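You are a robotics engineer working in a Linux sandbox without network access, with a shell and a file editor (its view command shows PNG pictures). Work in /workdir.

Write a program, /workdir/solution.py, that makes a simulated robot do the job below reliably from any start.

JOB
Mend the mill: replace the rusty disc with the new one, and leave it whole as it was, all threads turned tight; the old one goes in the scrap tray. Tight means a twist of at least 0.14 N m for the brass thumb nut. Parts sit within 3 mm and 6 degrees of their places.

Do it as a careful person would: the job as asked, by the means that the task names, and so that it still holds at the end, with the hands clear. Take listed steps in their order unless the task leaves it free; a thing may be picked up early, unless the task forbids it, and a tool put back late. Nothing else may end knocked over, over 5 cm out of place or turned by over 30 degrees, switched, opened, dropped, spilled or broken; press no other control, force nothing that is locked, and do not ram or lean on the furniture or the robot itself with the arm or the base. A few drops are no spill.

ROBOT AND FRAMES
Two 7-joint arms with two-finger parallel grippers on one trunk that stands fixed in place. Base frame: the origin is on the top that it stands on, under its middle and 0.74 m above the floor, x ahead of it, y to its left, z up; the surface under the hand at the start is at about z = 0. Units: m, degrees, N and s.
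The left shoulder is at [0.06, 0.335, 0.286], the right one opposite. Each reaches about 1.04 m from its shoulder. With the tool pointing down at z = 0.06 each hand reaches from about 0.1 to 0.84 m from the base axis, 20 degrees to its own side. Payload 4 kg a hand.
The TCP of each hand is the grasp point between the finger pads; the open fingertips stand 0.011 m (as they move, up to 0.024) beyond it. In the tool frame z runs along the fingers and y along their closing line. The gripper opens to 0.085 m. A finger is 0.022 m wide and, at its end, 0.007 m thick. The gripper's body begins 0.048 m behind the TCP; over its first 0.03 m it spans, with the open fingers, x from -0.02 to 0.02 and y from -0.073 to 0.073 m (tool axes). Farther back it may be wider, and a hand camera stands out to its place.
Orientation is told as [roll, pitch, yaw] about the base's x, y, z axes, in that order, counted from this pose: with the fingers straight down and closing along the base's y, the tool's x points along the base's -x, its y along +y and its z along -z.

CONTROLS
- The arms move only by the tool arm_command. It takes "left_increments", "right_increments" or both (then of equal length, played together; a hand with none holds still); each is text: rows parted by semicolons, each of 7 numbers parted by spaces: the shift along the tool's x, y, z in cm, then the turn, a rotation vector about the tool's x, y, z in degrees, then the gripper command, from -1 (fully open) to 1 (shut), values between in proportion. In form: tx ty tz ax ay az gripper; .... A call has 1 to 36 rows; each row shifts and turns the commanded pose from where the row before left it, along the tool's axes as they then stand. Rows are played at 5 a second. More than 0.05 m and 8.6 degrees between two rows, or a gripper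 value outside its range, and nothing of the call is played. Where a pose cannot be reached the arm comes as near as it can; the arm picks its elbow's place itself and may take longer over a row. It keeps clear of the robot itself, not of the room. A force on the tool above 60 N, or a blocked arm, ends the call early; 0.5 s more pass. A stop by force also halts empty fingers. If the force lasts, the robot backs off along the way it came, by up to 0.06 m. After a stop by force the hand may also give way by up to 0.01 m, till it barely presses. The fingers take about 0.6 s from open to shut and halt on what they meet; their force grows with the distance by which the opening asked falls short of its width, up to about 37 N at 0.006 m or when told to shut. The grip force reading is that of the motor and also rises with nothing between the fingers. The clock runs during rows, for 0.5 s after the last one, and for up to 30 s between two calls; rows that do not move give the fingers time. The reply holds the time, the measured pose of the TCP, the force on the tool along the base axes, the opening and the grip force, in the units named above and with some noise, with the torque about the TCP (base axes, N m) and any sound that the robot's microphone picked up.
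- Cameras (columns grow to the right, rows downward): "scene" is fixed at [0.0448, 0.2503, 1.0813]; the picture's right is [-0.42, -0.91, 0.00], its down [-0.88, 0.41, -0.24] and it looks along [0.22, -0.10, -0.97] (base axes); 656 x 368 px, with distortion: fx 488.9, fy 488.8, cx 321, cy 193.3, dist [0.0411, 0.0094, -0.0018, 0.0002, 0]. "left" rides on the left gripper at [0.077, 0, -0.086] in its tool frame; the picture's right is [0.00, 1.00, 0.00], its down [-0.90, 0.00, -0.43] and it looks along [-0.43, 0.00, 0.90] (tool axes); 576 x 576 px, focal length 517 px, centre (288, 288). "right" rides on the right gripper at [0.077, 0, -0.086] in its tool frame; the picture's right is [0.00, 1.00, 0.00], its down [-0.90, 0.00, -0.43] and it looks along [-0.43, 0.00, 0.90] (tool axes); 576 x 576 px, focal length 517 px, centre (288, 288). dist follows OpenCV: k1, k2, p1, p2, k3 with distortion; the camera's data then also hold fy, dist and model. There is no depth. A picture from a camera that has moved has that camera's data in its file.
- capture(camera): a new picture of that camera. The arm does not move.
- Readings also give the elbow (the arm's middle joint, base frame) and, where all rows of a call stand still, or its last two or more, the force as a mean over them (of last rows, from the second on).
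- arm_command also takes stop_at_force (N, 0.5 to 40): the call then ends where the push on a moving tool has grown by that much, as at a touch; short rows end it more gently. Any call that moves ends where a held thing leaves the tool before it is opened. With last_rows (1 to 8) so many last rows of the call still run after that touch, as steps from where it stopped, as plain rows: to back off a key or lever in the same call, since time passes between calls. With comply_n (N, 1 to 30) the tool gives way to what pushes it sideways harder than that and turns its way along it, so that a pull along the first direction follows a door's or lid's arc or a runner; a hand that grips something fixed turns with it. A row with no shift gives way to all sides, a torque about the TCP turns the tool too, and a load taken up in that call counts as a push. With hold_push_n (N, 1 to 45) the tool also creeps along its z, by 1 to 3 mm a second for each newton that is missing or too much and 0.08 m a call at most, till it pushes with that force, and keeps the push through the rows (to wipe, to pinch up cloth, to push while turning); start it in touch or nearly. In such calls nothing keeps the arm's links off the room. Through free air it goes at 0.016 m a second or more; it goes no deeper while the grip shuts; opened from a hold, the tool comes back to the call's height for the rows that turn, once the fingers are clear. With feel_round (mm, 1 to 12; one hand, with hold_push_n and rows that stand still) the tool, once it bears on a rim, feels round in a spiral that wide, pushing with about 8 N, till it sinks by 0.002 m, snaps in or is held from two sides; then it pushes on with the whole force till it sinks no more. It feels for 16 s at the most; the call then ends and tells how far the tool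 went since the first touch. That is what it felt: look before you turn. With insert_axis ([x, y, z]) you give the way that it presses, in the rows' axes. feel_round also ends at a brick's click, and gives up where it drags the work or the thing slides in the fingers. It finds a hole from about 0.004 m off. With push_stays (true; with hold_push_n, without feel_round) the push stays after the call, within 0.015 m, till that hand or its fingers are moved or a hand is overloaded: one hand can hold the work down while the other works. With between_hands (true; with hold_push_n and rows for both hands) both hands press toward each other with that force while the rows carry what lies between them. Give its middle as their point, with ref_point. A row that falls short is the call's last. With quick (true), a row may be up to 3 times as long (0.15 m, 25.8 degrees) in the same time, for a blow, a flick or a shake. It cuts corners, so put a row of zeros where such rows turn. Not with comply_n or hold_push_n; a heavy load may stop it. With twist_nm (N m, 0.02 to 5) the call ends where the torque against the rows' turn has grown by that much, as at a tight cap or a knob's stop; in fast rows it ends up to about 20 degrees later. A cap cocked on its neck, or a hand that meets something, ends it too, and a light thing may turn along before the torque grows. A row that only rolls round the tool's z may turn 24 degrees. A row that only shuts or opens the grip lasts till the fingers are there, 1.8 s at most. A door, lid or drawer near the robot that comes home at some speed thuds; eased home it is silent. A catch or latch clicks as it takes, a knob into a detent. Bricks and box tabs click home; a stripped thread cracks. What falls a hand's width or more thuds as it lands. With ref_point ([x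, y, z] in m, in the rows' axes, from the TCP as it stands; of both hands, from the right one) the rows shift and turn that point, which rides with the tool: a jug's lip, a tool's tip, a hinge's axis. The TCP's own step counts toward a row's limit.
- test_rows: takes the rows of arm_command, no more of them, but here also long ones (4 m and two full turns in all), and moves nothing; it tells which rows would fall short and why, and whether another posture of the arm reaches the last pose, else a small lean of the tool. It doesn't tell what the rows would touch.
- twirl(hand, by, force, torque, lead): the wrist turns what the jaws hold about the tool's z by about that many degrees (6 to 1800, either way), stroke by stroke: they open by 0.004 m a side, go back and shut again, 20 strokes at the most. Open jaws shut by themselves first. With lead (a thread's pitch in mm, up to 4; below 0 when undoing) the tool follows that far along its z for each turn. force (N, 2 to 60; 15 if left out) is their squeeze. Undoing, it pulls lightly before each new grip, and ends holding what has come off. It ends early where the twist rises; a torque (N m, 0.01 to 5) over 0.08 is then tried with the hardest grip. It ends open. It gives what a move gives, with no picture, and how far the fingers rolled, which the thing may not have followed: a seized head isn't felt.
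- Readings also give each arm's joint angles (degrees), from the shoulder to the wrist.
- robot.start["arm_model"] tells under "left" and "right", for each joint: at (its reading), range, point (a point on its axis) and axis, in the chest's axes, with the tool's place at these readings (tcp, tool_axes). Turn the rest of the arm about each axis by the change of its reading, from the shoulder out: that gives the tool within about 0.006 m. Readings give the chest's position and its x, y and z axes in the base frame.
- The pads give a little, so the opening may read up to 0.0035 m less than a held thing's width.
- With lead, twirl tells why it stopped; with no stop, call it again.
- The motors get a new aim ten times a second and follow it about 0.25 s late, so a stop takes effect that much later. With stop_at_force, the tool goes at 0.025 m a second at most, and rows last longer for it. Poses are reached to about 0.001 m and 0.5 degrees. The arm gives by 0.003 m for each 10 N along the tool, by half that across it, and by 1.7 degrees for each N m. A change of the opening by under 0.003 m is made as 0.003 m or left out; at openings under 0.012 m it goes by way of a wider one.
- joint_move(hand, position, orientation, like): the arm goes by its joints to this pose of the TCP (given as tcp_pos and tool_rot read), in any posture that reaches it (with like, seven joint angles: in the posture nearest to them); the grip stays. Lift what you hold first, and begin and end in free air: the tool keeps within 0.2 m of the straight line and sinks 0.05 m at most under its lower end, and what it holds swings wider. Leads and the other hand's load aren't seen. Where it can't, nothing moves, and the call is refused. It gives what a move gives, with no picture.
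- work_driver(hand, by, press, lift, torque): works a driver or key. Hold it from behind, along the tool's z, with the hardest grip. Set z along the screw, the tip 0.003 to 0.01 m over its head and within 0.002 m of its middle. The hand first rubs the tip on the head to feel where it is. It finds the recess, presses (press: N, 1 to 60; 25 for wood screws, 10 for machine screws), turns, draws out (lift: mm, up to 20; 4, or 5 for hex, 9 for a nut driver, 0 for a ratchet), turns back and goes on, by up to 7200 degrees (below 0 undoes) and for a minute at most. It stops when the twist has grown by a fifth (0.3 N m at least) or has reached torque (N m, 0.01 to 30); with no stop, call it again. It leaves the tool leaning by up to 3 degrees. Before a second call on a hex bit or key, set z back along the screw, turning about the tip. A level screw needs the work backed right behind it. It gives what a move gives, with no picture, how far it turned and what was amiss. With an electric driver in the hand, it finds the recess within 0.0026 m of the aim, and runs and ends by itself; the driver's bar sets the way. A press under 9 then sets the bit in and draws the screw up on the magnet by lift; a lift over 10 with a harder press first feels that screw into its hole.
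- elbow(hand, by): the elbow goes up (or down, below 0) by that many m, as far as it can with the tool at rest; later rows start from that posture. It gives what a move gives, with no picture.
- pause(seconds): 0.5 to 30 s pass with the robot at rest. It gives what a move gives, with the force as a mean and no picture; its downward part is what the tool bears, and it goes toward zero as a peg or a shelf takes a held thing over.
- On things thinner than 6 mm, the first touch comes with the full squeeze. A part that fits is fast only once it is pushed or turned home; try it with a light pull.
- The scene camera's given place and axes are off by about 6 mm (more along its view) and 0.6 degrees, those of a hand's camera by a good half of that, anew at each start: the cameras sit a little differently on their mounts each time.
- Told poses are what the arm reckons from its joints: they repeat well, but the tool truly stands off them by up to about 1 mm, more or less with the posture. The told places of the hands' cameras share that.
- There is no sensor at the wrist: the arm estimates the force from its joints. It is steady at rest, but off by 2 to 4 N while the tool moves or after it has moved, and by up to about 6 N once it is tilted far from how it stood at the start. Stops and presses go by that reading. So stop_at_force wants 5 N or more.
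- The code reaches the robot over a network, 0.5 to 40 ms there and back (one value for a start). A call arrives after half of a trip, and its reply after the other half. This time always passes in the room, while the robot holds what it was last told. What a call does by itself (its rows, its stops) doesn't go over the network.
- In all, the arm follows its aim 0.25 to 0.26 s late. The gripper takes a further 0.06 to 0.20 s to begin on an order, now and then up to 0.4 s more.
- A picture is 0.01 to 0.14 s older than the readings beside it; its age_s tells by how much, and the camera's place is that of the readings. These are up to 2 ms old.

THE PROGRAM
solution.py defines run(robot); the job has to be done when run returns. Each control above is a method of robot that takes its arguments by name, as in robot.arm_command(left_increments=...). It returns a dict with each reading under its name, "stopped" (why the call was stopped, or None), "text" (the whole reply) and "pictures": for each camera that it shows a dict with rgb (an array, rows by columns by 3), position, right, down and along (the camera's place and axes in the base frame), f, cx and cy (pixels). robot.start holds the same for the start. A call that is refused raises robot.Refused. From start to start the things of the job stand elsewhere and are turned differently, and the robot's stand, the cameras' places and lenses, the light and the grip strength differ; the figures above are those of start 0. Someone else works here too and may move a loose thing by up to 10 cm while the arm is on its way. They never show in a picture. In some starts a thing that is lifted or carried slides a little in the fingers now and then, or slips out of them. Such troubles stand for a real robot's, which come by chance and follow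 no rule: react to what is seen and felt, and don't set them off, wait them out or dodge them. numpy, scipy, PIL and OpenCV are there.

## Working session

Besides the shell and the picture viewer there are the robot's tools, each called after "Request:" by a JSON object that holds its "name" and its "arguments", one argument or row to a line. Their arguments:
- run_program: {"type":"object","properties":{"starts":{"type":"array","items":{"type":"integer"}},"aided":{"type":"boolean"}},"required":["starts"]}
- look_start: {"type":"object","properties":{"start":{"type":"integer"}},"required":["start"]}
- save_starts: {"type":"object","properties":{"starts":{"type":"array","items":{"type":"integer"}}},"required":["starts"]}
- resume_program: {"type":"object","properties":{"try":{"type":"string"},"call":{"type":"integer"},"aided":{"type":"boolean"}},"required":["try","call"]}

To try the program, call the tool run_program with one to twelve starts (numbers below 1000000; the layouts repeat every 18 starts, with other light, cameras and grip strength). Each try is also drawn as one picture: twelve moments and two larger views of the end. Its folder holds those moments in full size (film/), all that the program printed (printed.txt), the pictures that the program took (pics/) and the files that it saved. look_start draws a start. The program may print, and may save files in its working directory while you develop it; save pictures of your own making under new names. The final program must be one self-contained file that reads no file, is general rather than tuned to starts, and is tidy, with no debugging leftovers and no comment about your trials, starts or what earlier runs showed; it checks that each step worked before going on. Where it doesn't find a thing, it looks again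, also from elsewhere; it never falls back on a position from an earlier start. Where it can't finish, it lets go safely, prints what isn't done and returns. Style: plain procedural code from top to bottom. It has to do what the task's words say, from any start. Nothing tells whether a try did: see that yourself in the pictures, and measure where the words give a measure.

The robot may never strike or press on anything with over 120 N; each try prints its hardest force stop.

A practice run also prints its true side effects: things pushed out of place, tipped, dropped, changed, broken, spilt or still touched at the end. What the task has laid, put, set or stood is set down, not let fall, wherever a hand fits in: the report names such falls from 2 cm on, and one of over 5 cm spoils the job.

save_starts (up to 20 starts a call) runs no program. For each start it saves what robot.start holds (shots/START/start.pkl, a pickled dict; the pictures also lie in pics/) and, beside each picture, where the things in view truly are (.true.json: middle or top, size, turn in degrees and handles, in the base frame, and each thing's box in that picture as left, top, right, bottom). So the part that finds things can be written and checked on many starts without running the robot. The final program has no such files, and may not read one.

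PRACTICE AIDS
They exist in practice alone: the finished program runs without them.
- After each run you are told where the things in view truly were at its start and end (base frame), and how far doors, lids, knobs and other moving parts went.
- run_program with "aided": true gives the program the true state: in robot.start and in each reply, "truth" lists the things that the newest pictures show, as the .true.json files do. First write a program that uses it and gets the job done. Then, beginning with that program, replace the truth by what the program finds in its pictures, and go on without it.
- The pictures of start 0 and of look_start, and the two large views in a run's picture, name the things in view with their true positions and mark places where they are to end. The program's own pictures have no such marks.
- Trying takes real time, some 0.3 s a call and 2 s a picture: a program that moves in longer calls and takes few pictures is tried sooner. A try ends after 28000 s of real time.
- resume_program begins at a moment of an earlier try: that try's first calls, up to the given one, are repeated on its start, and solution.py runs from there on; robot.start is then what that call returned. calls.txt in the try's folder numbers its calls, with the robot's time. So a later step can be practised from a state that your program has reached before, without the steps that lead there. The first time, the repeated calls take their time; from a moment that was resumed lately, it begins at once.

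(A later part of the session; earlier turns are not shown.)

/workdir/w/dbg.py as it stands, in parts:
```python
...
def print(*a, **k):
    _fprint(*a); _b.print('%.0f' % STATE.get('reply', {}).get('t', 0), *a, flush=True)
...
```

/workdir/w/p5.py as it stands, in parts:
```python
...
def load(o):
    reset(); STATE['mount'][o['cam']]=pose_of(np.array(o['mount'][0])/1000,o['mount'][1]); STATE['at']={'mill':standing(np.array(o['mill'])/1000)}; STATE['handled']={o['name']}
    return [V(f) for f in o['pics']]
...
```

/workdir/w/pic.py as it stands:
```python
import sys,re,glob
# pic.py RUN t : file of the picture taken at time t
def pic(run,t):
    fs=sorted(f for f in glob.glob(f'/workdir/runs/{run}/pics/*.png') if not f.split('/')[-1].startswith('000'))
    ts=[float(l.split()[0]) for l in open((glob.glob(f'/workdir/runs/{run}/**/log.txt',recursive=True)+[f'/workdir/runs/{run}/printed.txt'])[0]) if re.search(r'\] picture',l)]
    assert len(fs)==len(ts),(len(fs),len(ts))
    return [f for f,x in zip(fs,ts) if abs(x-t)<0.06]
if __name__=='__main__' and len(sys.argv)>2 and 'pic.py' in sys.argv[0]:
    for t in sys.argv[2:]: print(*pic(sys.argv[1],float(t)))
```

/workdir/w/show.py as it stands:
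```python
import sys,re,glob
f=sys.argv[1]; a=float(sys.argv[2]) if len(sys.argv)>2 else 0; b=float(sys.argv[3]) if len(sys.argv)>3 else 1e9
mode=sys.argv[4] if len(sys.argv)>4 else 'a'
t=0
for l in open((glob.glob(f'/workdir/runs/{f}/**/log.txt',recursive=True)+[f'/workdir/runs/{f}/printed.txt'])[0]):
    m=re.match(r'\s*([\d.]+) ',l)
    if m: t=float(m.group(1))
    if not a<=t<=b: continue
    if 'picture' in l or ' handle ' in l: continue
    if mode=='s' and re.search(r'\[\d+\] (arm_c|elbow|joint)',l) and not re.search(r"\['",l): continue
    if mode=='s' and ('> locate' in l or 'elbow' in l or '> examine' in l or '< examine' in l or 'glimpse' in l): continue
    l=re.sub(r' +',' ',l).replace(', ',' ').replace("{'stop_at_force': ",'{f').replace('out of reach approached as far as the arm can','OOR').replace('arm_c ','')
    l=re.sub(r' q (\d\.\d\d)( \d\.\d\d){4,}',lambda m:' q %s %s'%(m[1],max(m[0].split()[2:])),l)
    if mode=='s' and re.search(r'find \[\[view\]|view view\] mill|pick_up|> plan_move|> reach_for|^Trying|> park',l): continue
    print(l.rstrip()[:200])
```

Request:
{"name": "run_program", "arguments": {
  "starts": [2025,2026,2027,2028,2029,2030,2031,2032],
  "aided": true
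}}

```text
start 2025: the program ran to its end; ended at 1106 s after 404 calls; force stops 0; side effects: none; picture: runs/050_start2025/film.png
truly, at the start (base frame, m): food mill bowl middle [0.337, 0.204, 0.059], turned -103.0 degrees; new disc middle [0.24, -0.025, 0.025], turned 88.0 degrees; mill crank middle [0.32, 0.149, 0.098], turned -103.0 degrees; brass thumb nut middle [0.323, 0.161, 0.116], turned -103.0 degrees; rusty disc middle [0.323, 0.161, 0.075], turned -103.0 degrees; scrap tray top [0.31, -0.18, 0.004], turned -90.0 degrees; leaflet middle [0.603, 0.151, 0.133], turned -97.0 degrees; crank rest middle [0.32, 0.495, 0.03], turned -90.0 degrees; scrap tray middle [0.31, -0.18, 0.011], turned -90.0 degrees
truly, at the end (base frame, m): food mill bowl middle [0.337, 0.202, 0.059], turned -104.0 degrees; new disc middle [0.322, 0.159, 0.075], turned 126.0 degrees; mill crank middle [0.318, 0.146, 0.098], turned -103.0 degrees; brass thumb nut middle [0.321, 0.159, 0.116], turned 159.0 degrees; rusty disc middle [0.31, -0.18, 0.029], turned -128.0 degrees; scrap tray top [0.31, -0.18, 0.004], turned -90.0 degrees; crank rest middle [0.32, 0.495, 0.03], turned -90.0 degrees; scrap tray middle [0.31, -0.18, 0.011], turned -90.0 degrees; leaflet middle [0.603, 0.151, 0.133], turned -97.0 degrees
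323 PROVOKED crank>rest lift (322.1 159.5 112.1 y-101.8 t2.2)
325 Trying again: the crank slipped out of the fingers.
330    now crank TRUE c(318 142 119) y-102.0 t8 z[0.068, 0.171] mill (321.9 159.0 0.0 y-102.8 t0.0)
575 PROVOKED new disc>mill way (304.3 80.6 131.2 y139.3 t0.1)
577 Trying again: the new disc slipped out of the fingers.
578    now new disc TRUE c(304 80 130) y110.0 t0 z[0.105, 0.155] mill (322.9 158.9 0.0 y-102.1 t0.0)
728 PROVOKED crank>mill way (349.0 212.1 128.8 y-107.6 t0.6)
730 Trying again: the crank slipped out of the fingers.
731    now crank TRUE c(338 167 85) y-70.0 t56 z[-0.004, 0.173] mill (322.1 158.6 0.0 y-102.3 t0.0)
1103 The mill is mended.

start 2026: the program ran to its end; ended at 1540 s after 563 calls; force stops 0; side effects: fm rusty was dropped, not set down; picture: runs/050_start2026/film.png
truly, at the start (base frame, m): food mill bowl middle [0.283, 0.188, 0.059], turned -112.0 degrees; new disc middle [0.412, -0.065, 0.025], turned 106.0 degrees; mill crank middle [0.258, 0.136, 0.098], turned -112.0 degrees; brass thumb nut middle [0.262, 0.148, 0.116], turned -112.0 degrees; rusty disc middle [0.262, 0.148, 0.075], turned -112.0 degrees; scrap tray top [0.36, -0.23, 0.004], turned -90.0 degrees; crank rest middle [0.37, 0.445, 0.03], turned -90.0 degrees; leaflet middle [0.615, 0.058, 0.133], turned -88.0 degrees; scrap tray middle [0.36, -0.23, 0.011], turned -90.0 degrees
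truly, at the end (base frame, m): food mill bowl middle [0.285, 0.186, 0.059], turned -120.0 degrees; new disc middle [0.259, 0.15, 0.075], turned 113.0 degrees; mill crank middle [0.252, 0.138, 0.098], turned -120.0 degrees; brass thumb nut middle [0.258, 0.149, 0.116], turned 118.0 degrees; rusty disc middle [0.362, -0.23, 0.029], turned -74.0 degrees; scrap tray top [0.36, -0.23, 0.004], turned -90.0 degrees; scrap tray middle [0.36, -0.23, 0.011], turned -90.0 degrees; crank rest middle [0.38, 0.449, 0.03], turned -90.0 degrees
323 PROVOKED crank>rest hover (369.8 444.9 130.0 y-165.0 t0.4)
325 Trying again: the crank slipped out of the fingers.
326    now crank TRUE c(316 395 34) y141.0 t64 z[-0.055, 0.123] mill (259.4 149.5 0.0 y-112.0 t0.0)
523 Trying again: the crank does not go onto the rest.
592 Trying again: the crank does not go onto the rest.
598 PROVOKED crank>mill way (382.4 336.9 157.1 y-117.4 t5.9)
600 Trying again: the crank slipped out of the fingers.
602    now crank TRUE c(342 300 30) y-75.0 t51 z[-0.058, 0.118] mill (259.1 149.6 0.0 y-112.3 t0.0)
706 Trying again: the left hand was held up on its way.
921 PROVOKED old disc>tray hover (360.3 -230.0 132.0 y-165.2 t0.1)
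923 Trying again: the old disc slipped out of the fingers.
924    now old disc TRUE c(362 -230 29) y-74.0 t0 z[0.004, 0.054] mill (259.1 150.1 0.0 y-112.2 t0.0)
1037 Trying again: the new disc slipped out of the fingers.
1041    now new disc TRUE c(411 -68 25) y114.0 t0 z[0.0, 0.05] mill (259.2 149.3 0.0 y-112.3 t0.0)
1444 Trying again: the nut is not where it was.
1536 The mill is mended.

start 2027: the program ran to its end; ended at 816 s after 272 calls; force stops 0; side effects: none; picture: runs/050_start2027/film.png
truly, at the start (base frame, m): food mill bowl middle [0.301, 0.284, 0.059], turned -123.0 degrees; new disc middle [0.301, 0.039, 0.025], turned -87.0 degrees; mill crank middle [0.265, 0.239, 0.098], turned -123.0 degrees; brass thumb nut middle [0.272, 0.249, 0.116], turned -123.0 degrees; rusty disc middle [0.272, 0.249, 0.075], turned -123.0 degrees; scrap tray top [0.31, -0.13, 0.004], turned -90.0 degrees; scrap tray middle [0.31, -0.13, 0.011], turned -90.0 degrees; leaflet middle [0.591, 0.22, 0.133], turned -94.0 degrees; crank rest middle [0.32, 0.545, 0.03], turned -90.0 degrees
truly, at the end (base frame, m): food mill bowl middle [0.301, 0.29, 0.059], turned -120.0 degrees; new disc middle [0.301, 0.039, 0.025], turned -87.0 degrees; mill crank middle [0.343, 0.409, 0.033], turned -113.0 degrees; rusty disc middle [0.275, 0.254, 0.075], turned -122.0 degrees; scrap tray top [0.31, -0.13, 0.004], turned -90.0 degrees; leaflet middle [0.591, 0.22, 0.133], turned -94.0 degrees; crank rest middle [0.32, 0.545, 0.03], turned -90.0 degrees; scrap tray middle [0.31, -0.13, 0.011], turned -90.0 degrees
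264 Trying again: the nut slipped out of the fingers.
265    now nut TRUE c(274 253 123) y-95.0 t0 z[0.114, 0.132] mill (273.5 253.2 0.0 y-123.0 t0.0)
424 PROVOKED crank>rest way (343.4 447.1 134.0 y-130.4 t2.6)
426 Trying again: the crank slipped out of the fingers.
427    now crank TRUE c(343 409 33) y-113.0 t42 z[-0.05, 0.116] mill (274.3 254.0 0.0 y-119.5 t0.0)
776 Stopped: the crank was not found. Not done: crank to the rest, old disc to the tray, new disc to the mill, crank to the mill, nut to the mill, nut turned tight.

start 2028: the program ran to its end; ended at 1097 s after 404 calls; force stops 0; side effects: fm rusty was dropped, not set down; picture: runs/050_start2028/film.png
truly, at the start (base frame, m): food mill bowl middle [0.291, 0.21, 0.059], turned -64.0 degrees; new disc middle [0.26, -0.046, 0.025], turned -106.0 degrees; mill crank middle [0.312, 0.156, 0.098], turned -64.0 degrees; brass thumb nut middle [0.307, 0.167, 0.116], turned -64.0 degrees; rusty disc middle [0.307, 0.167, 0.075], turned -64.0 degrees; scrap tray top [0.36, -0.23, 0.004], turned -90.0 degrees; crank rest middle [0.37, 0.445, 0.03], turned -90.0 degrees; scrap tray middle [0.36, -0.23, 0.011], turned -90.0 degrees; leaflet middle [0.638, 0.179, 0.133], turned -91.0 degrees
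truly, at the end (base frame, m): food mill bowl middle [0.291, 0.201, 0.059], turned -67.0 degrees; new disc middle [0.304, 0.158, 0.075], turned -84.0 degrees; mill crank middle [0.31, 0.146, 0.098], turned -66.0 degrees; brass thumb nut middle [0.305, 0.158, 0.116], turned 49.0 degrees; rusty disc middle [0.359, -0.23, 0.029], turned -30.0 degrees; scrap tray top [0.36, -0.23, 0.004], turned -90.0 degrees; crank rest middle [0.367, 0.441, 0.03], turned -89.0 degrees; scrap tray middle [0.36, -0.23, 0.011], turned -90.0 degrees; leaflet middle [0.638, 0.179, 0.133], turned -91.0 degrees
247 Trying again: the mill is not where it was.
413 PROVOKED crank>rest hover (369.3 445.5 129.4 y-120.2 t0.1)
415 Trying again: the crank slipped out of the fingers.
416    now crank TRUE c(359 429 58) y-117.0 t4 z[0.01, 0.105] mill (303.9 159.9 0.0 y-65.9 t0.0)
544 PROVOKED old disc>tray hover (358.3 -230.6 130.8 y-164.5 t0.3)
546 Trying again: the old disc slipped out of the fingers.
547    now old disc TRUE c(359 -230 29) y-30.0 t0 z[0.004, 0.054] mill (302.6 159.1 0.0 y-65.8 t0.0)
666 PROVOKED new disc>mill hover (303.7 160.1 130.4 y143.6 t0.2)
668 Trying again: the new disc slipped out of the fingers.
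669    now new disc TRUE c(304 160 75) y-84.0 t0 z[0.05, 0.1] mill (303.8 160.0 0.0 y-66.4 t0.0)
1093 The mill is mended.

start 2029: the program ran to its end; ended at 1079 s after 404 calls; force stops 0; side effects: none; picture: runs/050_start2029/film.png
truly, at the start (base frame, m): food mill bowl middle [0.267, 0.222, 0.059], turned -81.0 degrees; new disc middle [0.313, -0.035, 0.025], turned -82.0 degrees; mill crank middle [0.272, 0.164, 0.098], turned -81.0 degrees; brass thumb nut middle [0.27, 0.177, 0.116], turned -81.0 degrees; rusty disc middle [0.27, 0.177, 0.075], turned -81.0 degrees; scrap tray top [0.26, -0.23, 0.004], turned -90.0 degrees; leaflet middle [0.53, 0.176, 0.133], turned -94.0 degrees; crank rest middle [0.27, 0.445, 0.03], turned -90.0 degrees
truly, at the end (base frame, m): food mill bowl middle [0.267, 0.22, 0.059], turned -83.0 degrees; new disc middle [0.267, 0.176, 0.075], turned -59.0 degrees; mill crank middle [0.269, 0.162, 0.098], turned -83.0 degrees; brass thumb nut middle [0.268, 0.175, 0.116], turned 156.0 degrees; rusty disc middle [0.261, -0.23, 0.029], turned -15.0 degrees; scrap tray top [0.26, -0.23, 0.004], turned -90.0 degrees; leaflet middle [0.53, 0.176, 0.133], turned -94.0 degrees; crank rest middle [0.27, 0.446, 0.03], turned -90.0 degrees; scrap tray middle [0.26, -0.23, 0.011], turned -90.0 degrees
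322 PROVOKED crank>rest lift (267.8 176.8 115.3 y-81.7 t2.6)
323 Trying again: the crank slipped out of the fingers.
328    now crank TRUE c(270 159 118) y-82.0 t8 z[0.066, 0.169] mill (268.5 176.0 0.0 y-80.7 t0.0)
644 PROVOKED crank>mill hover (268.5 176.5 129.7 y-81.7 t0.0)
646 Trying again: the crank slipped out of the fingers.
647    now crank TRUE c(269 162 98) y-90.0 t2 z[0.052, 0.143] mill (268.7 176.0 0.0 y-81.6 t0.0)
739 Trying again: the nut is not where it was.
1076 The mill is mended.

start 2030: the program ran to its end; ended at 1156 s after 412 calls; force stops 0; side effects: none; picture: runs/050_start2030/film.png
truly, at the start (base frame, m): food mill bowl middle [0.292, 0.206, 0.059], turned -120.0 degrees; new disc middle [0.276, -0.048, 0.025], turned 85.0 degrees; mill crank middle [0.259, 0.158, 0.098], turned -120.0 degrees; brass thumb nut middle [0.266, 0.169, 0.116], turned -120.0 degrees; rusty disc middle [0.266, 0.169, 0.075], turned -120.0 degrees; scrap tray top [0.36, -0.23, 0.004], turned -90.0 degrees; scrap tray middle [0.36, -0.23, 0.011], turned -90.0 degrees; crank rest middle [0.37, 0.445, 0.03], turned -90.0 degrees; leaflet middle [0.655, 0.178, 0.133], turned -96.0 degrees
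truly, at the end (base frame, m): food mill bowl middle [0.289, 0.204, 0.059], turned -121.0 degrees; new disc middle [0.262, 0.169, 0.075], turned 101.0 degrees; mill crank middle [0.254, 0.157, 0.098], turned -122.0 degrees; brass thumb nut middle [0.262, 0.168, 0.116], turned 121.0 degrees; rusty disc middle [0.36, -0.23, 0.029], turned -92.0 degrees; scrap tray top [0.36, -0.23, 0.004], turned -90.0 degrees; crank rest middle [0.369, 0.445, 0.03], turned -90.0 degrees; scrap tray middle [0.36, -0.23, 0.011], turned -90.0 degrees; leaflet middle [0.655, 0.178, 0.133], turned -96.0 degrees
328 PROVOKED crank>rest way (335.2 251.0 130.3 y-136.4 t2.4)
330 Trying again: the crank slipped out of the fingers.
331    now crank TRUE c(399 262 19) y63.0 t127 z[-0.06, 0.098] mill (264.4 169.2 0.0 y-120.1 t0.0)
790 PROVOKED crank>mill hover (264.2 169.1 128.7 y-119.7 t0.2)
793 Trying again: the crank slipped out of the fingers.
794    now crank TRUE c(256 156 114) y-123.0 t6 z[0.064, 0.164] mill (264.1 169.1 0.0 y-119.6 t0.0)
1153 The mill is mended.

start 2031: the program ran to its end; ended at 914 s after 343 calls; force stops 0; side effects: none; picture: runs/050_start2031/film.png
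truly, at the start (base frame, m): food mill bowl middle [0.366, 0.262, 0.059], turned -105.0 degrees; new disc middle [0.377, 0.016, 0.025], turned -125.0 degrees; mill crank middle [0.347, 0.207, 0.098], turned -105.0 degrees; brass thumb nut middle [0.35, 0.219, 0.116], turned -105.0 degrees; rusty disc middle [0.35, 0.22, 0.075], turned -105.0 degrees; scrap tray top [0.36, -0.18, 0.004], turned -90.0 degrees; scrap tray middle [0.36, -0.18, 0.011], turned -90.0 degrees; crank rest middle [0.37, 0.495, 0.03], turned -90.0 degrees; leaflet middle [0.658, 0.265, 0.133], turned -89.0 degrees
truly, at the end (base frame, m): food mill bowl middle [0.361, 0.255, 0.059], turned -108.0 degrees; new disc middle [0.344, 0.214, 0.075], turned -100.0 degrees; mill crank middle [0.339, 0.201, 0.098], turned -108.0 degrees; brass thumb nut middle [0.343, 0.214, 0.116], turned 102.0 degrees; rusty disc middle [0.36, -0.179, 0.029], turned -84.0 degrees; scrap tray top [0.36, -0.18, 0.004], turned -90.0 degrees; crank rest middle [0.371, 0.495, 0.03], turned -90.0 degrees; scrap tray middle [0.36, -0.18, 0.011], turned -90.0 degrees; leaflet middle [0.658, 0.265, 0.133], turned -89.0 degrees
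478 PROVOKED new disc>mill way (369.6 163.4 132.8 y145.8 t0.0)
480 Trying again: the new disc slipped out of the fingers.
481    now new disc TRUE c(365 190 102) y-104.0 t39 z[0.036, 0.167] mill (349.9 215.3 0.0 y-104.7 t0.0)
912 The mill is mended.

start 2032: the program ran to its end; ended at 826 s after 304 calls; force stops 0; side effects: none; picture: runs/050_start2032/film.png
truly, at the start (base frame, m): food mill bowl middle [0.348, 0.217, 0.059], turned -76.0 degrees; new disc middle [0.28, -0.048, 0.025], turned 71.0 degrees; mill crank middle [0.358, 0.16, 0.098], turned -76.0 degrees; brass thumb nut middle [0.355, 0.172, 0.116], turned -76.0 degrees; rusty disc middle [0.355, 0.172, 0.075], turned -76.0 degrees; scrap tray top [0.36, -0.23, 0.004], turned -90.0 degrees; scrap tray middle [0.36, -0.23, 0.011], turned -90.0 degrees; crank rest middle [0.37, 0.445, 0.03], turned -90.0 degrees; leaflet middle [0.623, 0.103, 0.133], turned -88.0 degrees
truly, at the end (base frame, m): food mill bowl middle [0.35, 0.216, 0.059], turned -76.0 degrees; new disc middle [0.357, 0.172, 0.075], turned 71.0 degrees; mill crank middle [0.36, 0.158, 0.098], turned -77.0 degrees; brass thumb nut middle [0.356, 0.171, 0.116], turned -179.0 degrees; rusty disc middle [0.36, -0.23, 0.029], turned -120.0 degrees; scrap tray top [0.36, -0.23, 0.004], turned -90.0 degrees; crank rest middle [0.37, 0.445, 0.03], turned -90.0 degrees; scrap tray middle [0.36, -0.23, 0.011], turned -90.0 degrees
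823 The mill is mended.
```

```bash
cd /workdir && python3 w/show.py 050_start2027 420 780 | grep -vE "^\s*[0-9.]+ \[[0-9]+\] (joint|l |r )" | cut -c1-220 | head -70
```

```text
PROVOKED crank>rest way (343.4 447.1 134.0 y-130.4 t2.6)
 425.9 > recover [crank the crank slipped out of the fingers]
Trying again: the crank slipped out of the fingers.
 now crank TRUE c(343 409 33) y-113.0 t42 z[-0.05 0.116] mill (274.3 254.0 0.0 y-119.5 t0.0)
 427.1 > locate [mill]
 427.1 > examine [mill (274.3 254.0 0.0 y-119.5 t0.0)]
 427.1 > examine_mill [left [0.274 0.254 0. ]]
 449.5 - find [[view view view] mill [0.274 0.254 0. ] 0.15] = [(274.2 254.1 -0.3 y0.0 t0.0) 0.998] TRUE c(301 290 59) y-120.0 t0 z[0.0 0.118]
 449.5 < examine_mill = [(274.2 254.1 -0.3 y-119.5 t0.0) 0.998]
 449.5 < examine = [(274.2 254.1 -0.3 y-119.5 t0.0) 0.998]
 449.5 > locate [rest]
 449.5 > locate [crank]
 449.5 > examine [crank (343.5 447.0 134.0 y-130.4 t2.6)]
 465.8 - find [[view view view] crank [0.344 0.447 0.134] 0.15] = [(347.3 438.0 0.0 y-110.9 t0.0) 0.184] TRUE c(343 409 33) y-113.0 t42 z[-0.05 0.116]
 465.8 < examine = [(347.3 438.0 0.0 y-110.9 t0.0) 0.184]
 465.8 > glimpses [[view] crank 0.35]
 465.8 - find [[view] crank [0.5 0.05] 0.6] = [(352.7 446.7 8.9 y-112.4 t40.8) 0.662] TRUE c(343 409 33) y-113.0 t42 z[-0.05 0.116] 11.2s
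 465.8 < glimpses = [(352.7 446.7 8.9 y-112.4 t40.8)] 11.2s
 465.8 > examine [crank (352.7 446.7 8.9 y-112.4 t40.8)]
 490.9 - find [[view view view] crank [0.353 0.447 0.009] 0.15] = [(502.5 330.6 0.0 y-164.3 t0.0) 0.101] TRUE c(343 409 33) y-113.0 t42 z[-0.05 0.116]
 490.9 < examine = [(502.5 330.6 0.0 y-164.3 t0.0) 0.101]
 506.0 > glimpses [[view view view] crank 0.35]
 506.0 - find [[view] crank [0.5 0.05] 0.6] = [(339.9 449.6 7.0 y-113.1 t42.9) 0.485] TRUE c(343 409 33) y-113.0 t42 z[-0.05 0.116] 7.2s
 506.0 - find [[view] crank [0.5 0.05] 0.6] = [(340.4 448.6 10.0 y-114.0 t42.7) 0.484] TRUE c(343 409 33) y-113.0 t42 z[-0.05 0.116] 8.5s
 506.0 - find [[view] crank [0.5 0.05] 0.6] = [(483.9 218.3 1.8 y-44.6 t62.0) 0.507] TRUE c(343 409 33) y-113.0 t42 z[-0.05 0.116] 8.8s
 506.0 < glimpses = [(483.9 218.3 1.8 y-44.6 t62.0) (339.9 449.6 7.0 y-113.1 t42.9) (340.4 448.6 10.0 y-114.0 t42.7)] 24.4s
 506.0 > examine [crank (483.9 218.3 1.8 y-44.6 t62.0)]
 547.1 - find [[view view view] crank [0.484 0.218 0.002] 0.15] = [(539.5 254.2 22.6 y-38.7 t52.2) 0.152] TRUE c(343 409 33) y-113.0 t42 z[-0.05 0.116] 29.3s
 547.1 < examine = [(539.5 254.2 22.6 y-38.7 t52.2) 0.152] 29.5s
 547.1 > examine [crank (339.9 449.6 7.0 y-113.1 t42.9)]
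 594.1 - find [[view view view] crank [0.34 0.45 0.007] 0.15] = [None 0] TRUE c(343 409 33) y-113.0 t42 z[-0.05 0.116]
 594.1 < examine = [None 0]
 594.1 > examine [crank (340.4 448.6 10.0 y-114.0 t42.7)]
 608.2 - find [[view view view] crank [0.34 0.449 0.01 ] 0.15] = [None 0] TRUE c(343 409 33) y-113.0 t42 z[-0.05 0.116]
 608.2 < examine = [None 0]
 627.2 > glimpses [[view view view] crank 0.35]
 627.2 - find [[view] crank [0.5 0.05] 0.6] = [(780.1 141.9 44.7 y125.2 t91.1) 0.537] TRUE c(343 409 33) y-113.0 t42 z[-0.05 0.116] 11.5s
 627.2 - find [[view] crank [0.5 0.05] 0.6] = [(304.0 37.5 0.0 y-110.5 t0.0) 0.417] TRUE c(343 409 33) y-113.0 t42 z[-0.05 0.116] 2.1s
 627.2 - find [[view] crank [0.5 0.05] 0.6] = [(299.6 36.8 0.0 y45.7 t0.0) 0.392] TRUE c(343 409 33) y-113.0 t42 z[-0.05 0.116]
 627.2 < glimpses = [(304.0 37.5 0.0 y-110.5 t0.0) (299.6 36.8 0.0 y45.7 t0.0)] 14.7s
 627.2 > examine [crank (304.0 37.5 0.0 y-110.5 t0.0)]
 656.6 - find [[view view view] crank [0.304 0.037 0. ] 0.15] = [(298.9 36.2 0.0 y80.4 t0.0) 0.184] TRUE c(343 409 33) y-113.0 t42 z[-0.05 0.116] 2.9s
 656.6 < examine = [(298.9 36.2 0.0 y80.4 t0.0) 0.184] 3.1s
 656.6 > examine [crank (299.6 36.8 0.0 y45.7 t0.0)]
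 673.1 - find [[view view view] crank [0.3 0.037 0. ] 0.15] = [(301.4 38.0 0.0 y154.4 t0.0) 0.176] TRUE c(343 409 33) y-113.0 t42 z[-0.05 0.116] 2.7s
 673.1 < examine = [(301.4 38.0 0.0 y154.4 t0.0) 0.176] 2.9s
 695.9 > glimpses [[view view view] crank 0.35]
 695.9 - find [[view] crank [0.5 0.05] 0.6] = [(620.6 -441.1 0.0 y-63.0 t0.0) 0.198] TRUE c(343 409 33) y-113.0 t42 z[-0.05 0.116]
 695.9 - find [[view] crank [0.5 0.05] 0.6] = [(546.7 130.3 69.0 y77.9 t91.8) 0.466] TRUE c(343 409 33) y-113.0 t42 z[-0.05 0.116] 11.3s
 695.9 - find [[view] crank [0.5 0.05] 0.6] = [(666.7 107.5 85.0 y34.6 t173.2) 0.44] TRUE c(343 409 33) y-113.0 t42 z[-0.05 0.116] 12.4s
 695.9 < glimpses = [(546.7 130.3 69.0 y77.9 t91.8)] 24.8s
 695.9 > examine [crank (546.7 130.3 69.0 y77.9 t91.8)]
 735.0 - find [[view view view] crank [0.547 0.13 0.069] 0.15] = [(549.8 78.5 38.9 y69.8 t88.6) 0.229] TRUE c(343 409 33) y-113.0 t42 z[-0.05 0.116] 27.3s
 776.1 - find [[view view view] crank [0.55 0.079 0.039] 0.15] = [(535.1 63.4 58.4 y-103.4 t93.6) 0.213] TRUE c(343 409 33) y-113.0 t42 z[-0.05 0.116] 38.6s
 776.1 < examine = [(535.1 63.4 58.4 y-103.4 t93.6) 0.213] 66.3s
Stopped: the crank was not found. Not done: crank to the rest old disc to the tray new disc to the mill crank to the mill nut to the mill nut turned tight.
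 776.1 > withdraw []
```

```bash
cd /workdir && grep "picture" runs/050_start2027/log.txt | awk '$1>449 && $1<610' | head -20; cat w/mont.py; python3 w/mont.py /tmp/m.png 3 0.8 $(python3 w/pic.py 050_start2027 $(grep "picture" runs/050_start2027/log.txt | awk '$1>450 && $1<491 && $4!="scene"{print $1}' | uniq) | tr ' ' '\n' | grep -v scene)
```

```text
 449.5         [187] picture left
 453.1       [189] picture left
 459.4       [191] picture left
 465.8       [193] picture left
 465.8     [194] picture scene
 478.3       [196] picture left
 484.6       [198] picture left
 490.9       [200] picture left
 493.3     [202] picture left
 499.6     [204] picture left
 506.0     [206] picture left
 532.4       [208] picture left
 539.8       [211] picture left
 547.1       [214] picture left
 581.4       [218] picture left
 587.7       [220] picture left
 594.1       [222] picture left
 595.6       [224] picture left
 601.9       [226] picture left
 608.2       [228] picture left
import sys
from PIL import Image, ImageDraw
out=sys.argv[1]; cols=int(sys.argv[2]); sc=float(sys.argv[3]); fs=sys.argv[4:]
ims=[Image.open(f).convert('RGB') for f in fs]
w=int(max(i.width for i in ims)*sc); h=int(max(i.height for i in ims)*sc)
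M=Image.new('RGB',(w*cols,h*((len(ims)+cols-1)//cols)))
for k,(i,f) in enumerate(zip(ims,fs)):
    i=i.resize((int(i.width*sc),int(i.height*sc)),Image.LANCZOS); ImageDraw.Draw(i).text((3,3),f[-40:],fill=(255,0,255))
    M.paste(i,((k%cols)*w,(k//cols)*h))
M.save(out)
```

View /tmp/m.png

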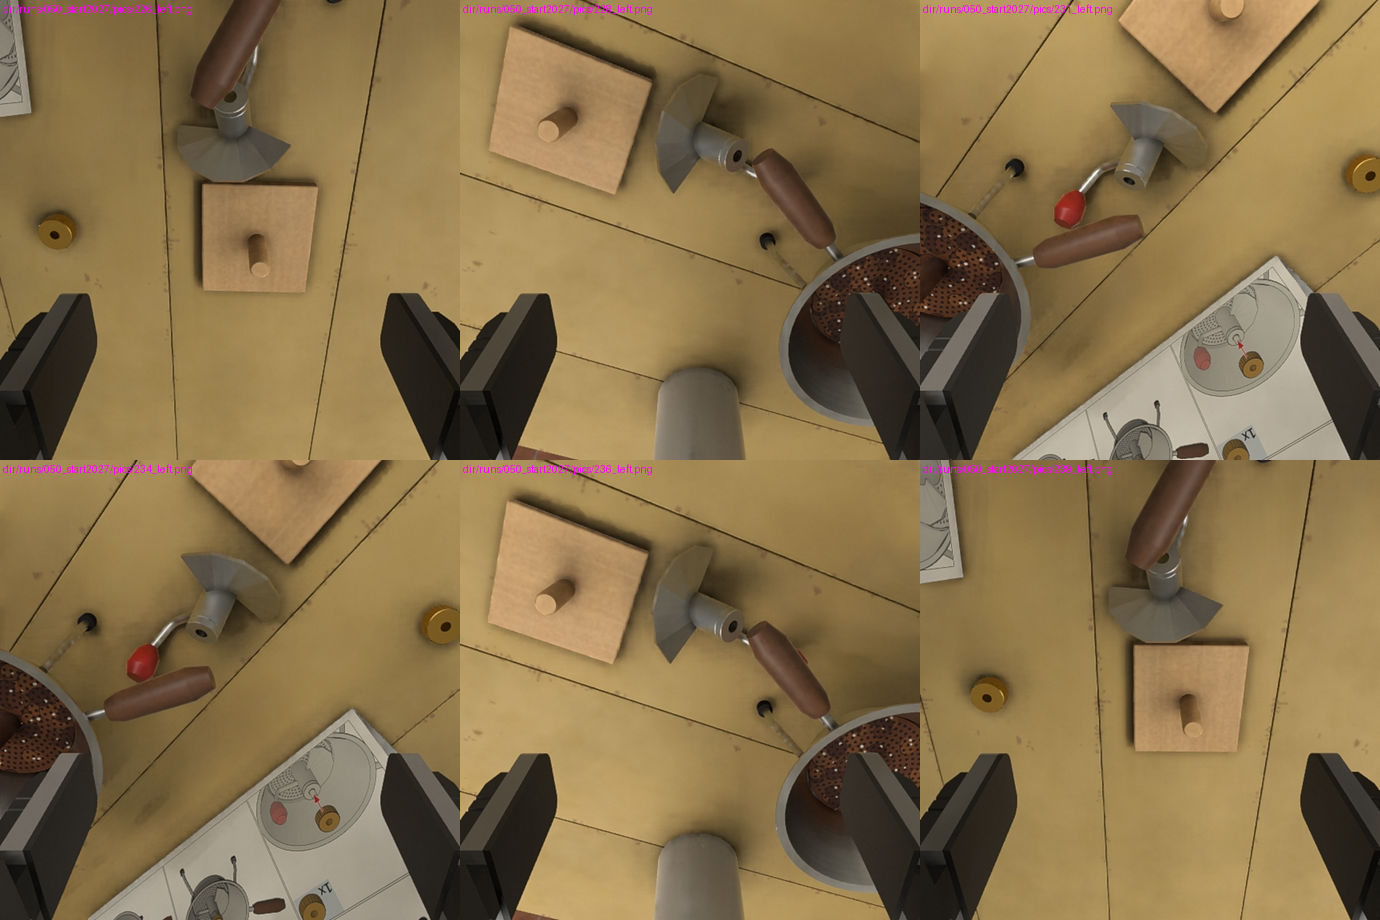

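```bash
cd /workdir && cat w/cases.py | head -40; python3 - <<'EOF'
import pickle,collections
C=pickle.load(open('/workdir/w/cases.pkl','rb')); print(len(C),collections.Counter(c['name'] for c in C)); print(C[0])
EOF
```

```text
# collects fallen-part view triples from the logs -> w/cases.pkl
import re,glob,pickle,sys,numpy as np
out=[]; wide=[]
for d in sorted(glob.glob('/workdir/runs/0[2-9]*')):
    logs=glob.glob(d+'/**/log.txt',recursive=True)+[d+'/printed.txt']
    try: L=open(logs[0]).read().split('\n')
    except: continue
    fs=sorted(f for f in glob.glob(d+'/pics/*.png') if not f.split('/')[-1].startswith('000'))
    if len(fs)!=sum('] picture' in l for l in L) or int(d.split('/')[-1][:3])<27: continue
    k=0; pics=[]; mount={}; mill=None; slipped=False; seen=set()
    for l in L:
        if '] picture' in l: pics.append(fs[k]); k+=1
        m=re.search(r'calibrate .*= True \[(.*?)\] \[(.*?)\]',l)
        if m: mount[pics[-1].split('_')[-1][:-4]]=([float(x) for x in m[1].split()],[float(x) for x in m[2].split()])
        m=re.search(r'find \[\[view view view.*?\] mill .*= \[\(([-\d.]+) ([-\d.]+)',l)
        if m: mill=(float(m[1]),float(m[2]))
        if '> glimpse' in l and slipped: g=pics[-1:] if 'scene' in pics[-1] else pics[-3:]; gl=True
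        m=re.search(r'^\s*([\d.]+) .*find \[\[view\] (nut|crank|old disc|new disc) .* TRUE c\((.*?)\) y([-\d.]+) t(\d+)',l)
        if m and slipped and gl:
            gl=False; cam=g[-1].split('_')[-1][:-4]
            wide.append(dict(run=d,t=float(m[1]),name=m[2],pics=g,cam=cam,mount=mount.get(cam,([0]*3,[0]*3)),mill=mill,c=[float(x) for x in m[3].split()],yaw=float(m[4]),tilt=int(m[5])))
        if 'slipped' in l: slipped=True
        m=re.search(r'^\s*([\d.]+) .*find \[\[view view view\] (nut|crank|old disc|new disc) \[(.*?)\] 0.15\] = \[(.*?) ([\d.e-]+)\] TRUE c\((.*?)\) y([-\d.]+) t(\d+)',l)
        if m and slipped:
            cam=pics[-1].split('_')[-1][:-4]; c=[float(x) for x in m[6].split()]; spot=[float(x)*1000 for x in m[3].split()]
            key=(m[2],m[6])
            if cam in mount and np.hypot(c[0]-spot[0],c[1]-spot[1])<130 and (int(m[8])>3 or c[2]>30 and m[2]=='nut' and c[2]<110) and sum(x==key for x in [o['key'] for o in out if o['run']==d])<2:
                out.append(dict(run=d,t=float(m[1]),name=m[2],spot=spot,pics=pics[-3:],cam=cam,mount=mount[cam],mill=mill,c=c,yaw=float(m[7]),tilt=int(m[8]),q=float(m[5]),key=key))
pickle.dump(wide,open('/workdir/w/wide.pkl','wb')); print(len(wide))
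pickle.dump(out,open('/workdir/w/cases.pkl','wb'))
import collections; print(collections.Counter(o['name'] for o in out))
39 Counter({'nut': 19, 'crank': 16, 'old disc': 4})
{'run': '/workdir/runs/028_start6', 't': 669.8, 'name': 'crank', 'spot': [322.0, 496.0, 131.0], 'pics': ['/workdir/runs/028_start6/pics/322_left.png', '/workdir/runs/028_start6/pics/325_left.png', '/workdir/runs/028_start6/pics/327_left.png'], 'cam': 'left', 'mount': ([1.46, -1.63, -5.67], [0.38, 0.17, -0.0]), 'mill': (237.7, 175.3), 'c': [299.0, 501.0, 46.0], 'yaw': -128.0, 'tilt': 38, 'q': 0.623, 'key': ('crank', '299 501 46')}
```

```bash
cd /workdir && cp w/cases.pkl w/cases_old.pkl && python3 w/cases.py && python3 - <<'EOF'
import pickle
C=pickle.load(open('/workdir/w/cases.pkl','rb'))
print(len(C))
for i,o in enumerate(C):
    if o['q']<0.5: print(i,o['run'][14:],o['t'],o['name'],o['c'],o['tilt'],o['q'],o['spot'],o['mill'])
EOF
sed -n 1,200p runs/050_start2026/log.txt >/dev/null; python3 w/show.py 050_start2026 320 720 s | cut -c1-200 | head -60
```

```text
87
Counter({'crank': 56, 'nut': 49, 'old disc': 10, 'new disc': 3})
118
6 030_start12 422.2 crank [361.0, 205.0, 107.0] 90 0.445 [356.0, 245.0, 132.0] (303.4, 164.5)
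7 030_start15 295.1 nut [311.0, 228.0, 62.0] 180 0.408 [330.0, 182.0, 163.0] (349.6, 218.2)
8 030_start15 313.9 nut [311.0, 228.0, 62.0] 180 0.46 [311.0, 226.0, 50.0] (349.6, 218.2)
16 034_start12 431.1 crank [366.0, 207.0, 107.0] 90 0.311 [355.0, 247.0, 132.0] (304.3, 164.0)
30 034_start17 498.3 crank [298.0, 224.0, 107.0] 95 0.475 [352.0, 247.0, 132.0] (286.5, 153.1)
35 035_start404 394.9 crank [302.0, 180.0, 86.0] 56 0.309 [332.0, 226.0, 131.0] (286.5, 175.3)
36 035_start404 435.6 crank [302.0, 180.0, 86.0] 56 0.33 [331.0, 206.0, 72.0] (286.5, 175.3)
42 037_start0 796.4 new disc [375.0, 37.0, 23.0] 133 0.482 [317.0, 146.0, 137.0] (262.5, 231.8)
49 037_start2 356.9 crank [394.0, 320.0, 19.0] 138 0.438 [360.0, 258.0, 130.0] (306.4, 164.5)
50 037_start2 397.2 crank [394.0, 320.0, 19.0] 138 0.434 [364.0, 300.0, 49.0] (306.4, 164.5)
60 037_start6 426.4 crank [358.0, 341.0, 19.0] 127 0.457 [365.0, 381.0, 44.0] (237.0, 174.8)
67 038_start6 475.9 crank [330.0, 323.0, 19.0] 127 0.492 [306.0, 355.0, 43.0] (237.6, 175.5)
68 041_start6 537.6 crank [321.0, 313.0, 19.0] 127 0.456 [307.0, 353.0, 82.0] (237.7, 175.6)
69 041_start6 602.0 crank [321.0, 313.0, 19.0] 127 0.448 [301.0, 346.0, 42.0] (237.7, 175.4)
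70 043_start13 280.7 nut [260.0, 155.0, 68.0] 90 0.494 [256.0, 124.0, 164.0] (270.9, 176.3)
71 043_start13 343.8 nut [260.0, 155.0, 68.0] 90 0.462 [253.0, 149.0, 68.0] (271.2, 176.2)
87 043_start7 678.2 nut [290.0, 186.0, 14.0] 159 0.463 [291.0, 191.0, 164.0] (327.9, 274.5)
88 043_start7 734.6 nut [290.0, 186.0, 14.0] 159 0.462 [292.0, 185.0, 22.0] (328.0, 274.6)
109 050_start2027 465.8 crank [343.0, 409.0, 33.0] 42 0.184 [344.0, 447.0, 134.0] (274.2, 254.1)
110 050_start2027 490.9 crank [343.0, 409.0, 33.0] 42 0.101 [353.0, 447.0, 9.0] (274.2, 254.1)
113 050_start2030 366.4 crank [399.0, 262.0, 19.0] 127 0.458 [335.0, 250.0, 130.0] (264.0, 169.3)
PROVOKED crank>rest hover (369.8 444.9 130.0 y-165.0 t0.4)
 325.1 > recover [crank the crank slipped out of the fingers]
 now crank TRUE c(316 395 34) y141.0 t64 z[-0.055 0.123] mill (259.4 149.5 0.0 y-112.0 t0.0)
 367.0 - find [[view view view] crank [0.371 0.445 0.13 ] 0.15] = [(359.4 406.1 23.0 y141.1 t64.4) 0.552] TRUE c(316 395 34) y141.0 t64 z[-0.055 0.123] 30.2s
 410.6 - find [[view view view] crank [0.359 0.406 0.023] 0.15] = [(359.4 406.1 22.2 y141.2 t64.4) 0.597] TRUE c(316 395 34) y141.0 t64 z[-0.055 0.123] 29.4s
 410.6 < plan_move = [left (-6.4 -6.4 51.8 y-135.0 t120.0) rest False 18.8 (370.4 444.6 15.0 y-120.2 t0.0)]
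 448.8 - track [view crank 0.25] = True (359.4 406.2 22.3 y140.8 t64.7) q 0.72 TRUE c(316 395 34) y141.0 t64 z[-0.055 0.123]
 454.8 > set_down [rest]
 460.2 - measure_load [view crank] = None (359.1 406.4 111.7 y140.1 t65.1) held(39.7 -0.7 42.0 y-115.9 t119.6) q 0.56 0.69 TRUE c(316 395 131) y141.0 t64 z[0.042 0.22]
 468.6 - measure_load [view crank] = None (370.4 444.0 132.9 y59.8 t0.3) held(40.4 -0.6 41.4 y-116.2 t119.5) q 0.70 0.70 TRUE c(378 448 182) y60.0 t1 z[0.137 0.226]
 468.6 - track [view rest 0.45] = False (370.4 444.6 0.0 y89.8 t0.0) q 0.00 s0.00 TRUE c(380 448 30) y-90.0 t0 z[0.0 0.06]
 475.0 [178] l 20 {f6} [373.6 429.0 109.9] [-0.3 -60.4 105.5] F [-1.2 -1.0 -0.8] Tz -0.2 w 0.0256 q [22 49 0 112 46 72 14] e [356 214 562] ['stopped in row 6 (left hand): the force on the tool changed
 479.5 - measure_load [view crank] = None (370.6 445.3 126.7 y59.9 t0.3) held(40.1 -0.6 41.5 y-116.1 t119.6) q 0.68 0.68 TRUE c(379 449 176) y60.0 t1 z[0.131 0.22]
 479.5 - track [view rest 0.45] = False (370.4 444.6 0.0 y89.8 t0.0) q 0.00 s0.00 TRUE c(380 448 30) y-90.0 t0 z[0.0 0.06]
 485.8 [183] l 20 {f6} [374.5 428.4 109.7] [-0.2 -60.2 105.4] F [-1.2 -1.3 -0.2] Tz -0.17 w 0.0256 q [22 49 0 112 46 72 15] e [355 214 562] ['stopped in row 6 (left hand): the force on the tool change
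 490.2 - measure_load [view crank] = None (370.9 443.6 127.1 y60.0 t0.2) held(40.3 -0.5 41.2 y-116.2 t119.6) q 0.65 0.65 TRUE c(378 448 176) y60.0 t1 z[0.132 0.22]
 490.2 - track [view rest 0.45] = False (370.4 444.6 0.0 y89.8 t0.0) q 0.00 s0.00 TRUE c(380 448 30) y-90.0 t0 z[0.0 0.06]
 496.6 [188] l 20 {f6} [373.9 428.1 109.9] [-0.2 -60.3 105.4] F [-1.2 0.6 0.2] Tz -0.31 w 0.0256 q [22 49 0 112 46 72 14] e [355 213 561] ['stopped in row 6 (left hand): the force on the tool changed 
 501.1 - measure_load [view crank] = None (370.3 444.7 127.6 y60.0 t0.2) held(40.3 -0.4 41.2 y-116.2 t119.6) q 0.62 0.62 TRUE c(378 449 176) y61.0 t1 z[0.133 0.22]
 501.1 - track [view rest 0.45] = False (370.4 444.6 0.0 y89.8 t0.0) q 0.00 s0.00 TRUE c(380 448 30) y-90.0 t0 z[0.0 0.06]
 507.3 [193] l 20 {f6} [375.2 429.6 109.9] [-0.3 -60.3 104.9] F [-0.5 -0.4 0.2] Tz -0.03 w 0.0256 q [22 49 0 112 46 72 15] e [355 213 562] ['stopped in row 6 (left hand): the force on the tool changed
 511.8 - measure_load [view crank] = None (370.5 444.4 127.5 y59.5 t0.2) held(40.4 -0.4 41.0 y-116.2 t119.5) q 0.65 0.65 TRUE c(378 449 176) y60.0 t1 z[0.132 0.22] 1.6s
 511.8 - track [view rest 0.45] = False (370.4 444.6 0.0 y89.8 t0.0) q 0.00 s0.00 TRUE c(380 448 30) y-90.0 t0 z[0.0 0.06]
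 518.6 [198] l 20 {f6} [373.2 430.0 109.9] [-0.3 -60.2 104.9] F [-2.1 -0.7 -0.2] Tz -0.32 w 0.0256 q [22 48 0 113 46 71 14] e [354 213 563] ['stopped in row 7 (left hand): the force on the tool change
 523.1 > recover [crank the crank does not go onto the rest]
 529.6 - measure_load [view crank] = None (371.3 405.3 140.5 y27.3 t60.1) held(39.2 -0.4 41.9 y-116.1 t119.7) q 0.66 0.66 TRUE c(379 448 164) y28.0 t60 z[0.075 0.253]
 537.4 - measure_load [view crank] = None (407.1 458.9 117.5 y137.3 t60.3) held(39.7 -0.4 42.1 y-116.3 t119.6) q 0.61 0.64 TRUE c(365 453 141) y138.0 t60 z[0.052 0.23] 1.5s
 545.2 - measure_load [view crank] = None (344.1 475.2 118.4 y-113.1 t60.5) held(40.1 -0.4 42.0 y-116.1 t119.6) q 0.64 0.64 TRUE c(365 438 142) y-112.0 t60 z[0.053 0.231] 1.5s
 545.2 - find [[view view view] rest [0.37 0.445 0. ] 0.15] = [(380.0 448.3 0.0 y89.6 t0.0) 0.6] TRUE c(380 448 30) y-90.0 t0 z[0.0 0.06]
 545.2 > set_down [rest]
 548.2 - measure_load [view crank] = None (344.1 475.3 118.4 y-113.1 t60.5) held(40.1 -0.3 42.1 y-116.1 t119.6) q 0.61 0.61 TRUE c(365 438 142) y-112.0 t60 z[0.053 0.231] 1.5s
 556.4 - measure_load [view crank] = None (379.8 448.5 100.0 y-120.5 t0.3) held(40.3 -0.3 41.6 y-116.2 t119.7) q 0.60 0.60 TRUE c(372 446 148) y-120.0 t1 z[0.105 0.192]
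 556.4 - track [view rest 0.45] = True (380.5 449.5 0.0 y87.4 t0.0) q 0.60 s0.00 TRUE c(380 448 30) y-90.0 t0 z[0.0 0.06]
 562.2 [216] l 20 {f6} [377.2 465.0 110.3] [0.1 -60.3 -77.7] F [0.6 -0.6 -1.2] Tz -0.07 w 0.0256 q [-56 52 0 100 -39 80 -18] e [237 610 544] ['stopped in row 6 (left hand): the force on the tool chang
 564.4 - measure_load [view crank] = None (380.1 450.0 72.1 y-122.5 t0.3) held(40.4 -0.3 41.2 y-116.2 t119.6) q 0.65 0.65 TRUE c(371 447 120) y-122.0 t0 z[0.077 0.164] 1.5s
 564.4 - track [view rest 0.45] = True (380.6 449.3 0.0 y89.8 t0.0) q 0.46 s0.46 TRUE c(380 448 30) y-90.0 t0 z[0.0 0.06]
 569.0 [221] l 19 {f6} [376.3 464.9 110.5] [-0.4 -60.4 -75.1] F [1.2 -1.4 -0.8] Tz -0.07 w 0.0256 q [-57 51 0 102 -40 79 -18] e [233 611 546] ['stopped in row 6 (left hand): the force on the tool chan
 571.3 - measure_load [view crank] = None (379.9 449.7 72.2 y-120.3 t0.1) held(41.0 -0.2 41.0 y-116.3 t119.6) q 0.68 0.68 TRUE c(372 446 121) y-120.0 t0 z[0.077 0.164]
 571.3 - track [view rest 0.45] = True (380.6 450.0 0.0 y90.2 t0.0) q 0.58 s0.62 TRUE c(380 448 30) y-90.0 t0 z[0.0 0.06]
 575.8 [226] l 19 {f6} [376.4 464.0 110.3] [-0.3 -60.3 -74.7] F [0.2 0.2 -1.7] Tz -0.06 w 0.0253 q [-57 51 0 103 -40 79 -18] e [231 610 546] ['stopped in row 6 (left hand): the force on the tool chang
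 578.2 - measure_load [view crank] = None (380.5 449.7 72.3 y-119.8 t0.1) held(40.7 -0.1 41.0 y-116.3 t119.7) q 0.65 0.65 TRUE c(372 446 121) y-119.0 t0 z[0.077 0.164]
 578.2 - track [view rest 0.45] = True (380.4 450.1 0.0 y90.1 t0.0) q 0.51 s0.56 TRUE c(380 448 30) y-90.0 t0 z[0.0 0.06]
 582.7 [231] l 19 {f6} [378.0 465.0 110.2] [-0.4 -60.3 -74.6] F [-0.5 -0.3 -1.9] Tz -0.03 w 0.0253 q [-57 51 0 102 -40 79 -18] e [233 610 547] ['stopped in row 6 (left hand): the force on the tool cha
 585.0 - measure_load [view crank] = None (380.2 449.9 71.8 y-119.7 t0.1) held(40.5 -0.1 41.1 y-116.3 t119.6) q 0.65 0.65 TRUE c(372 447 120) y-119.0 t0 z[0.077 0.164]
 585.0 - track [view rest 0.45] = True (381.4 447.9 0.0 y88.7 t0.0) q 0.47 s0.60 TRUE c(380 448 30) y-90.0 t0 z[0.0 0.06]
 589.5 [236] l 19 {f6} [377.1 464.0 110.1] [-0.2 -60.2 -76.1] F [1.7 0.7 -1.1] Tz -0.22 w 0.0253 q [-56 51 0 102 -40 79 -18] e [235 609 546] ['stopped in row 6 (left hand): the force on the tool chang
 591.8 > recover [crank the crank does not go onto the rest]
 592.6 - measure_load [view crank] = None (381.9 447.9 71.6 y-121.0 t0.2) held(40.5 -0.1 41.3 y-116.3 t119.6) q 0.64 0.64 TRUE c(373 445 120) y-120.0 t0 z[0.077 0.163] 1.6s
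PROVOKED crank>mill way (382.4 336.9 157.1 y-117.4 t5.9)
 599.3 [243] l 1 [372.9 354.9 211.3] [9.0 -64.4 -80.6] F [1.3 -1.0 -1.5] Tz -0.03 w 0.0296 q [-52 34 0 122 -50 78 -15] e [200 522 632] ['heard: thud']
 600.4 > recover [crank the crank slipped out of the fingers]
 now crank TRUE c(342 300 30) y-75.0 t51 z[-0.058 0.118] mill (259.1 149.6 0.0 y-112.3 t0.0)
 643.9 - find [[view view view] rest [0.381 0.448 0. ] 0.15] = [(380.9 448.0 0.0 y-90.4 t0.0) 0.858] TRUE c(380 448 30) y-90.0 t0 z[0.0 0.06]
 660.9 - find [[view view view] crank [0.382 0.337 0.157] 0.15] = [(363.7 334.6 9.6 y-75.4 t51.6) 0.669] TRUE c(342 300 30) y-75.0 t51 z[-0.058 0.118] 31.6s
 660.9 < plan_move = [left (-7.8 4.5 51.8 y150.0 t120.0) rest False 17.1 (380.9 448.0 15.0 y-45.4 t0.0)]
 701.3 - track [view crank 0.25] = True (363.3 334.7 9.0 y-75.4 t51.4) q 0.64 s0.63 TRUE c(342 300 30) y-75.0 t51 z[-0.058 0.118]
 706.2 [276] l 18 {f10} [338.7 314.8 53.5] [12.1 -9.2 -125.7] F [0.5 -0.8 -1.5] Tz -0.04 w 0.0424 q [-22 28 -11 139 -42 14 -1] e [240 411 656] ['stopped in row 18 (left hand): the force on the tool ch
 706.2 > recover [crank the left hand was held up on its way]
```

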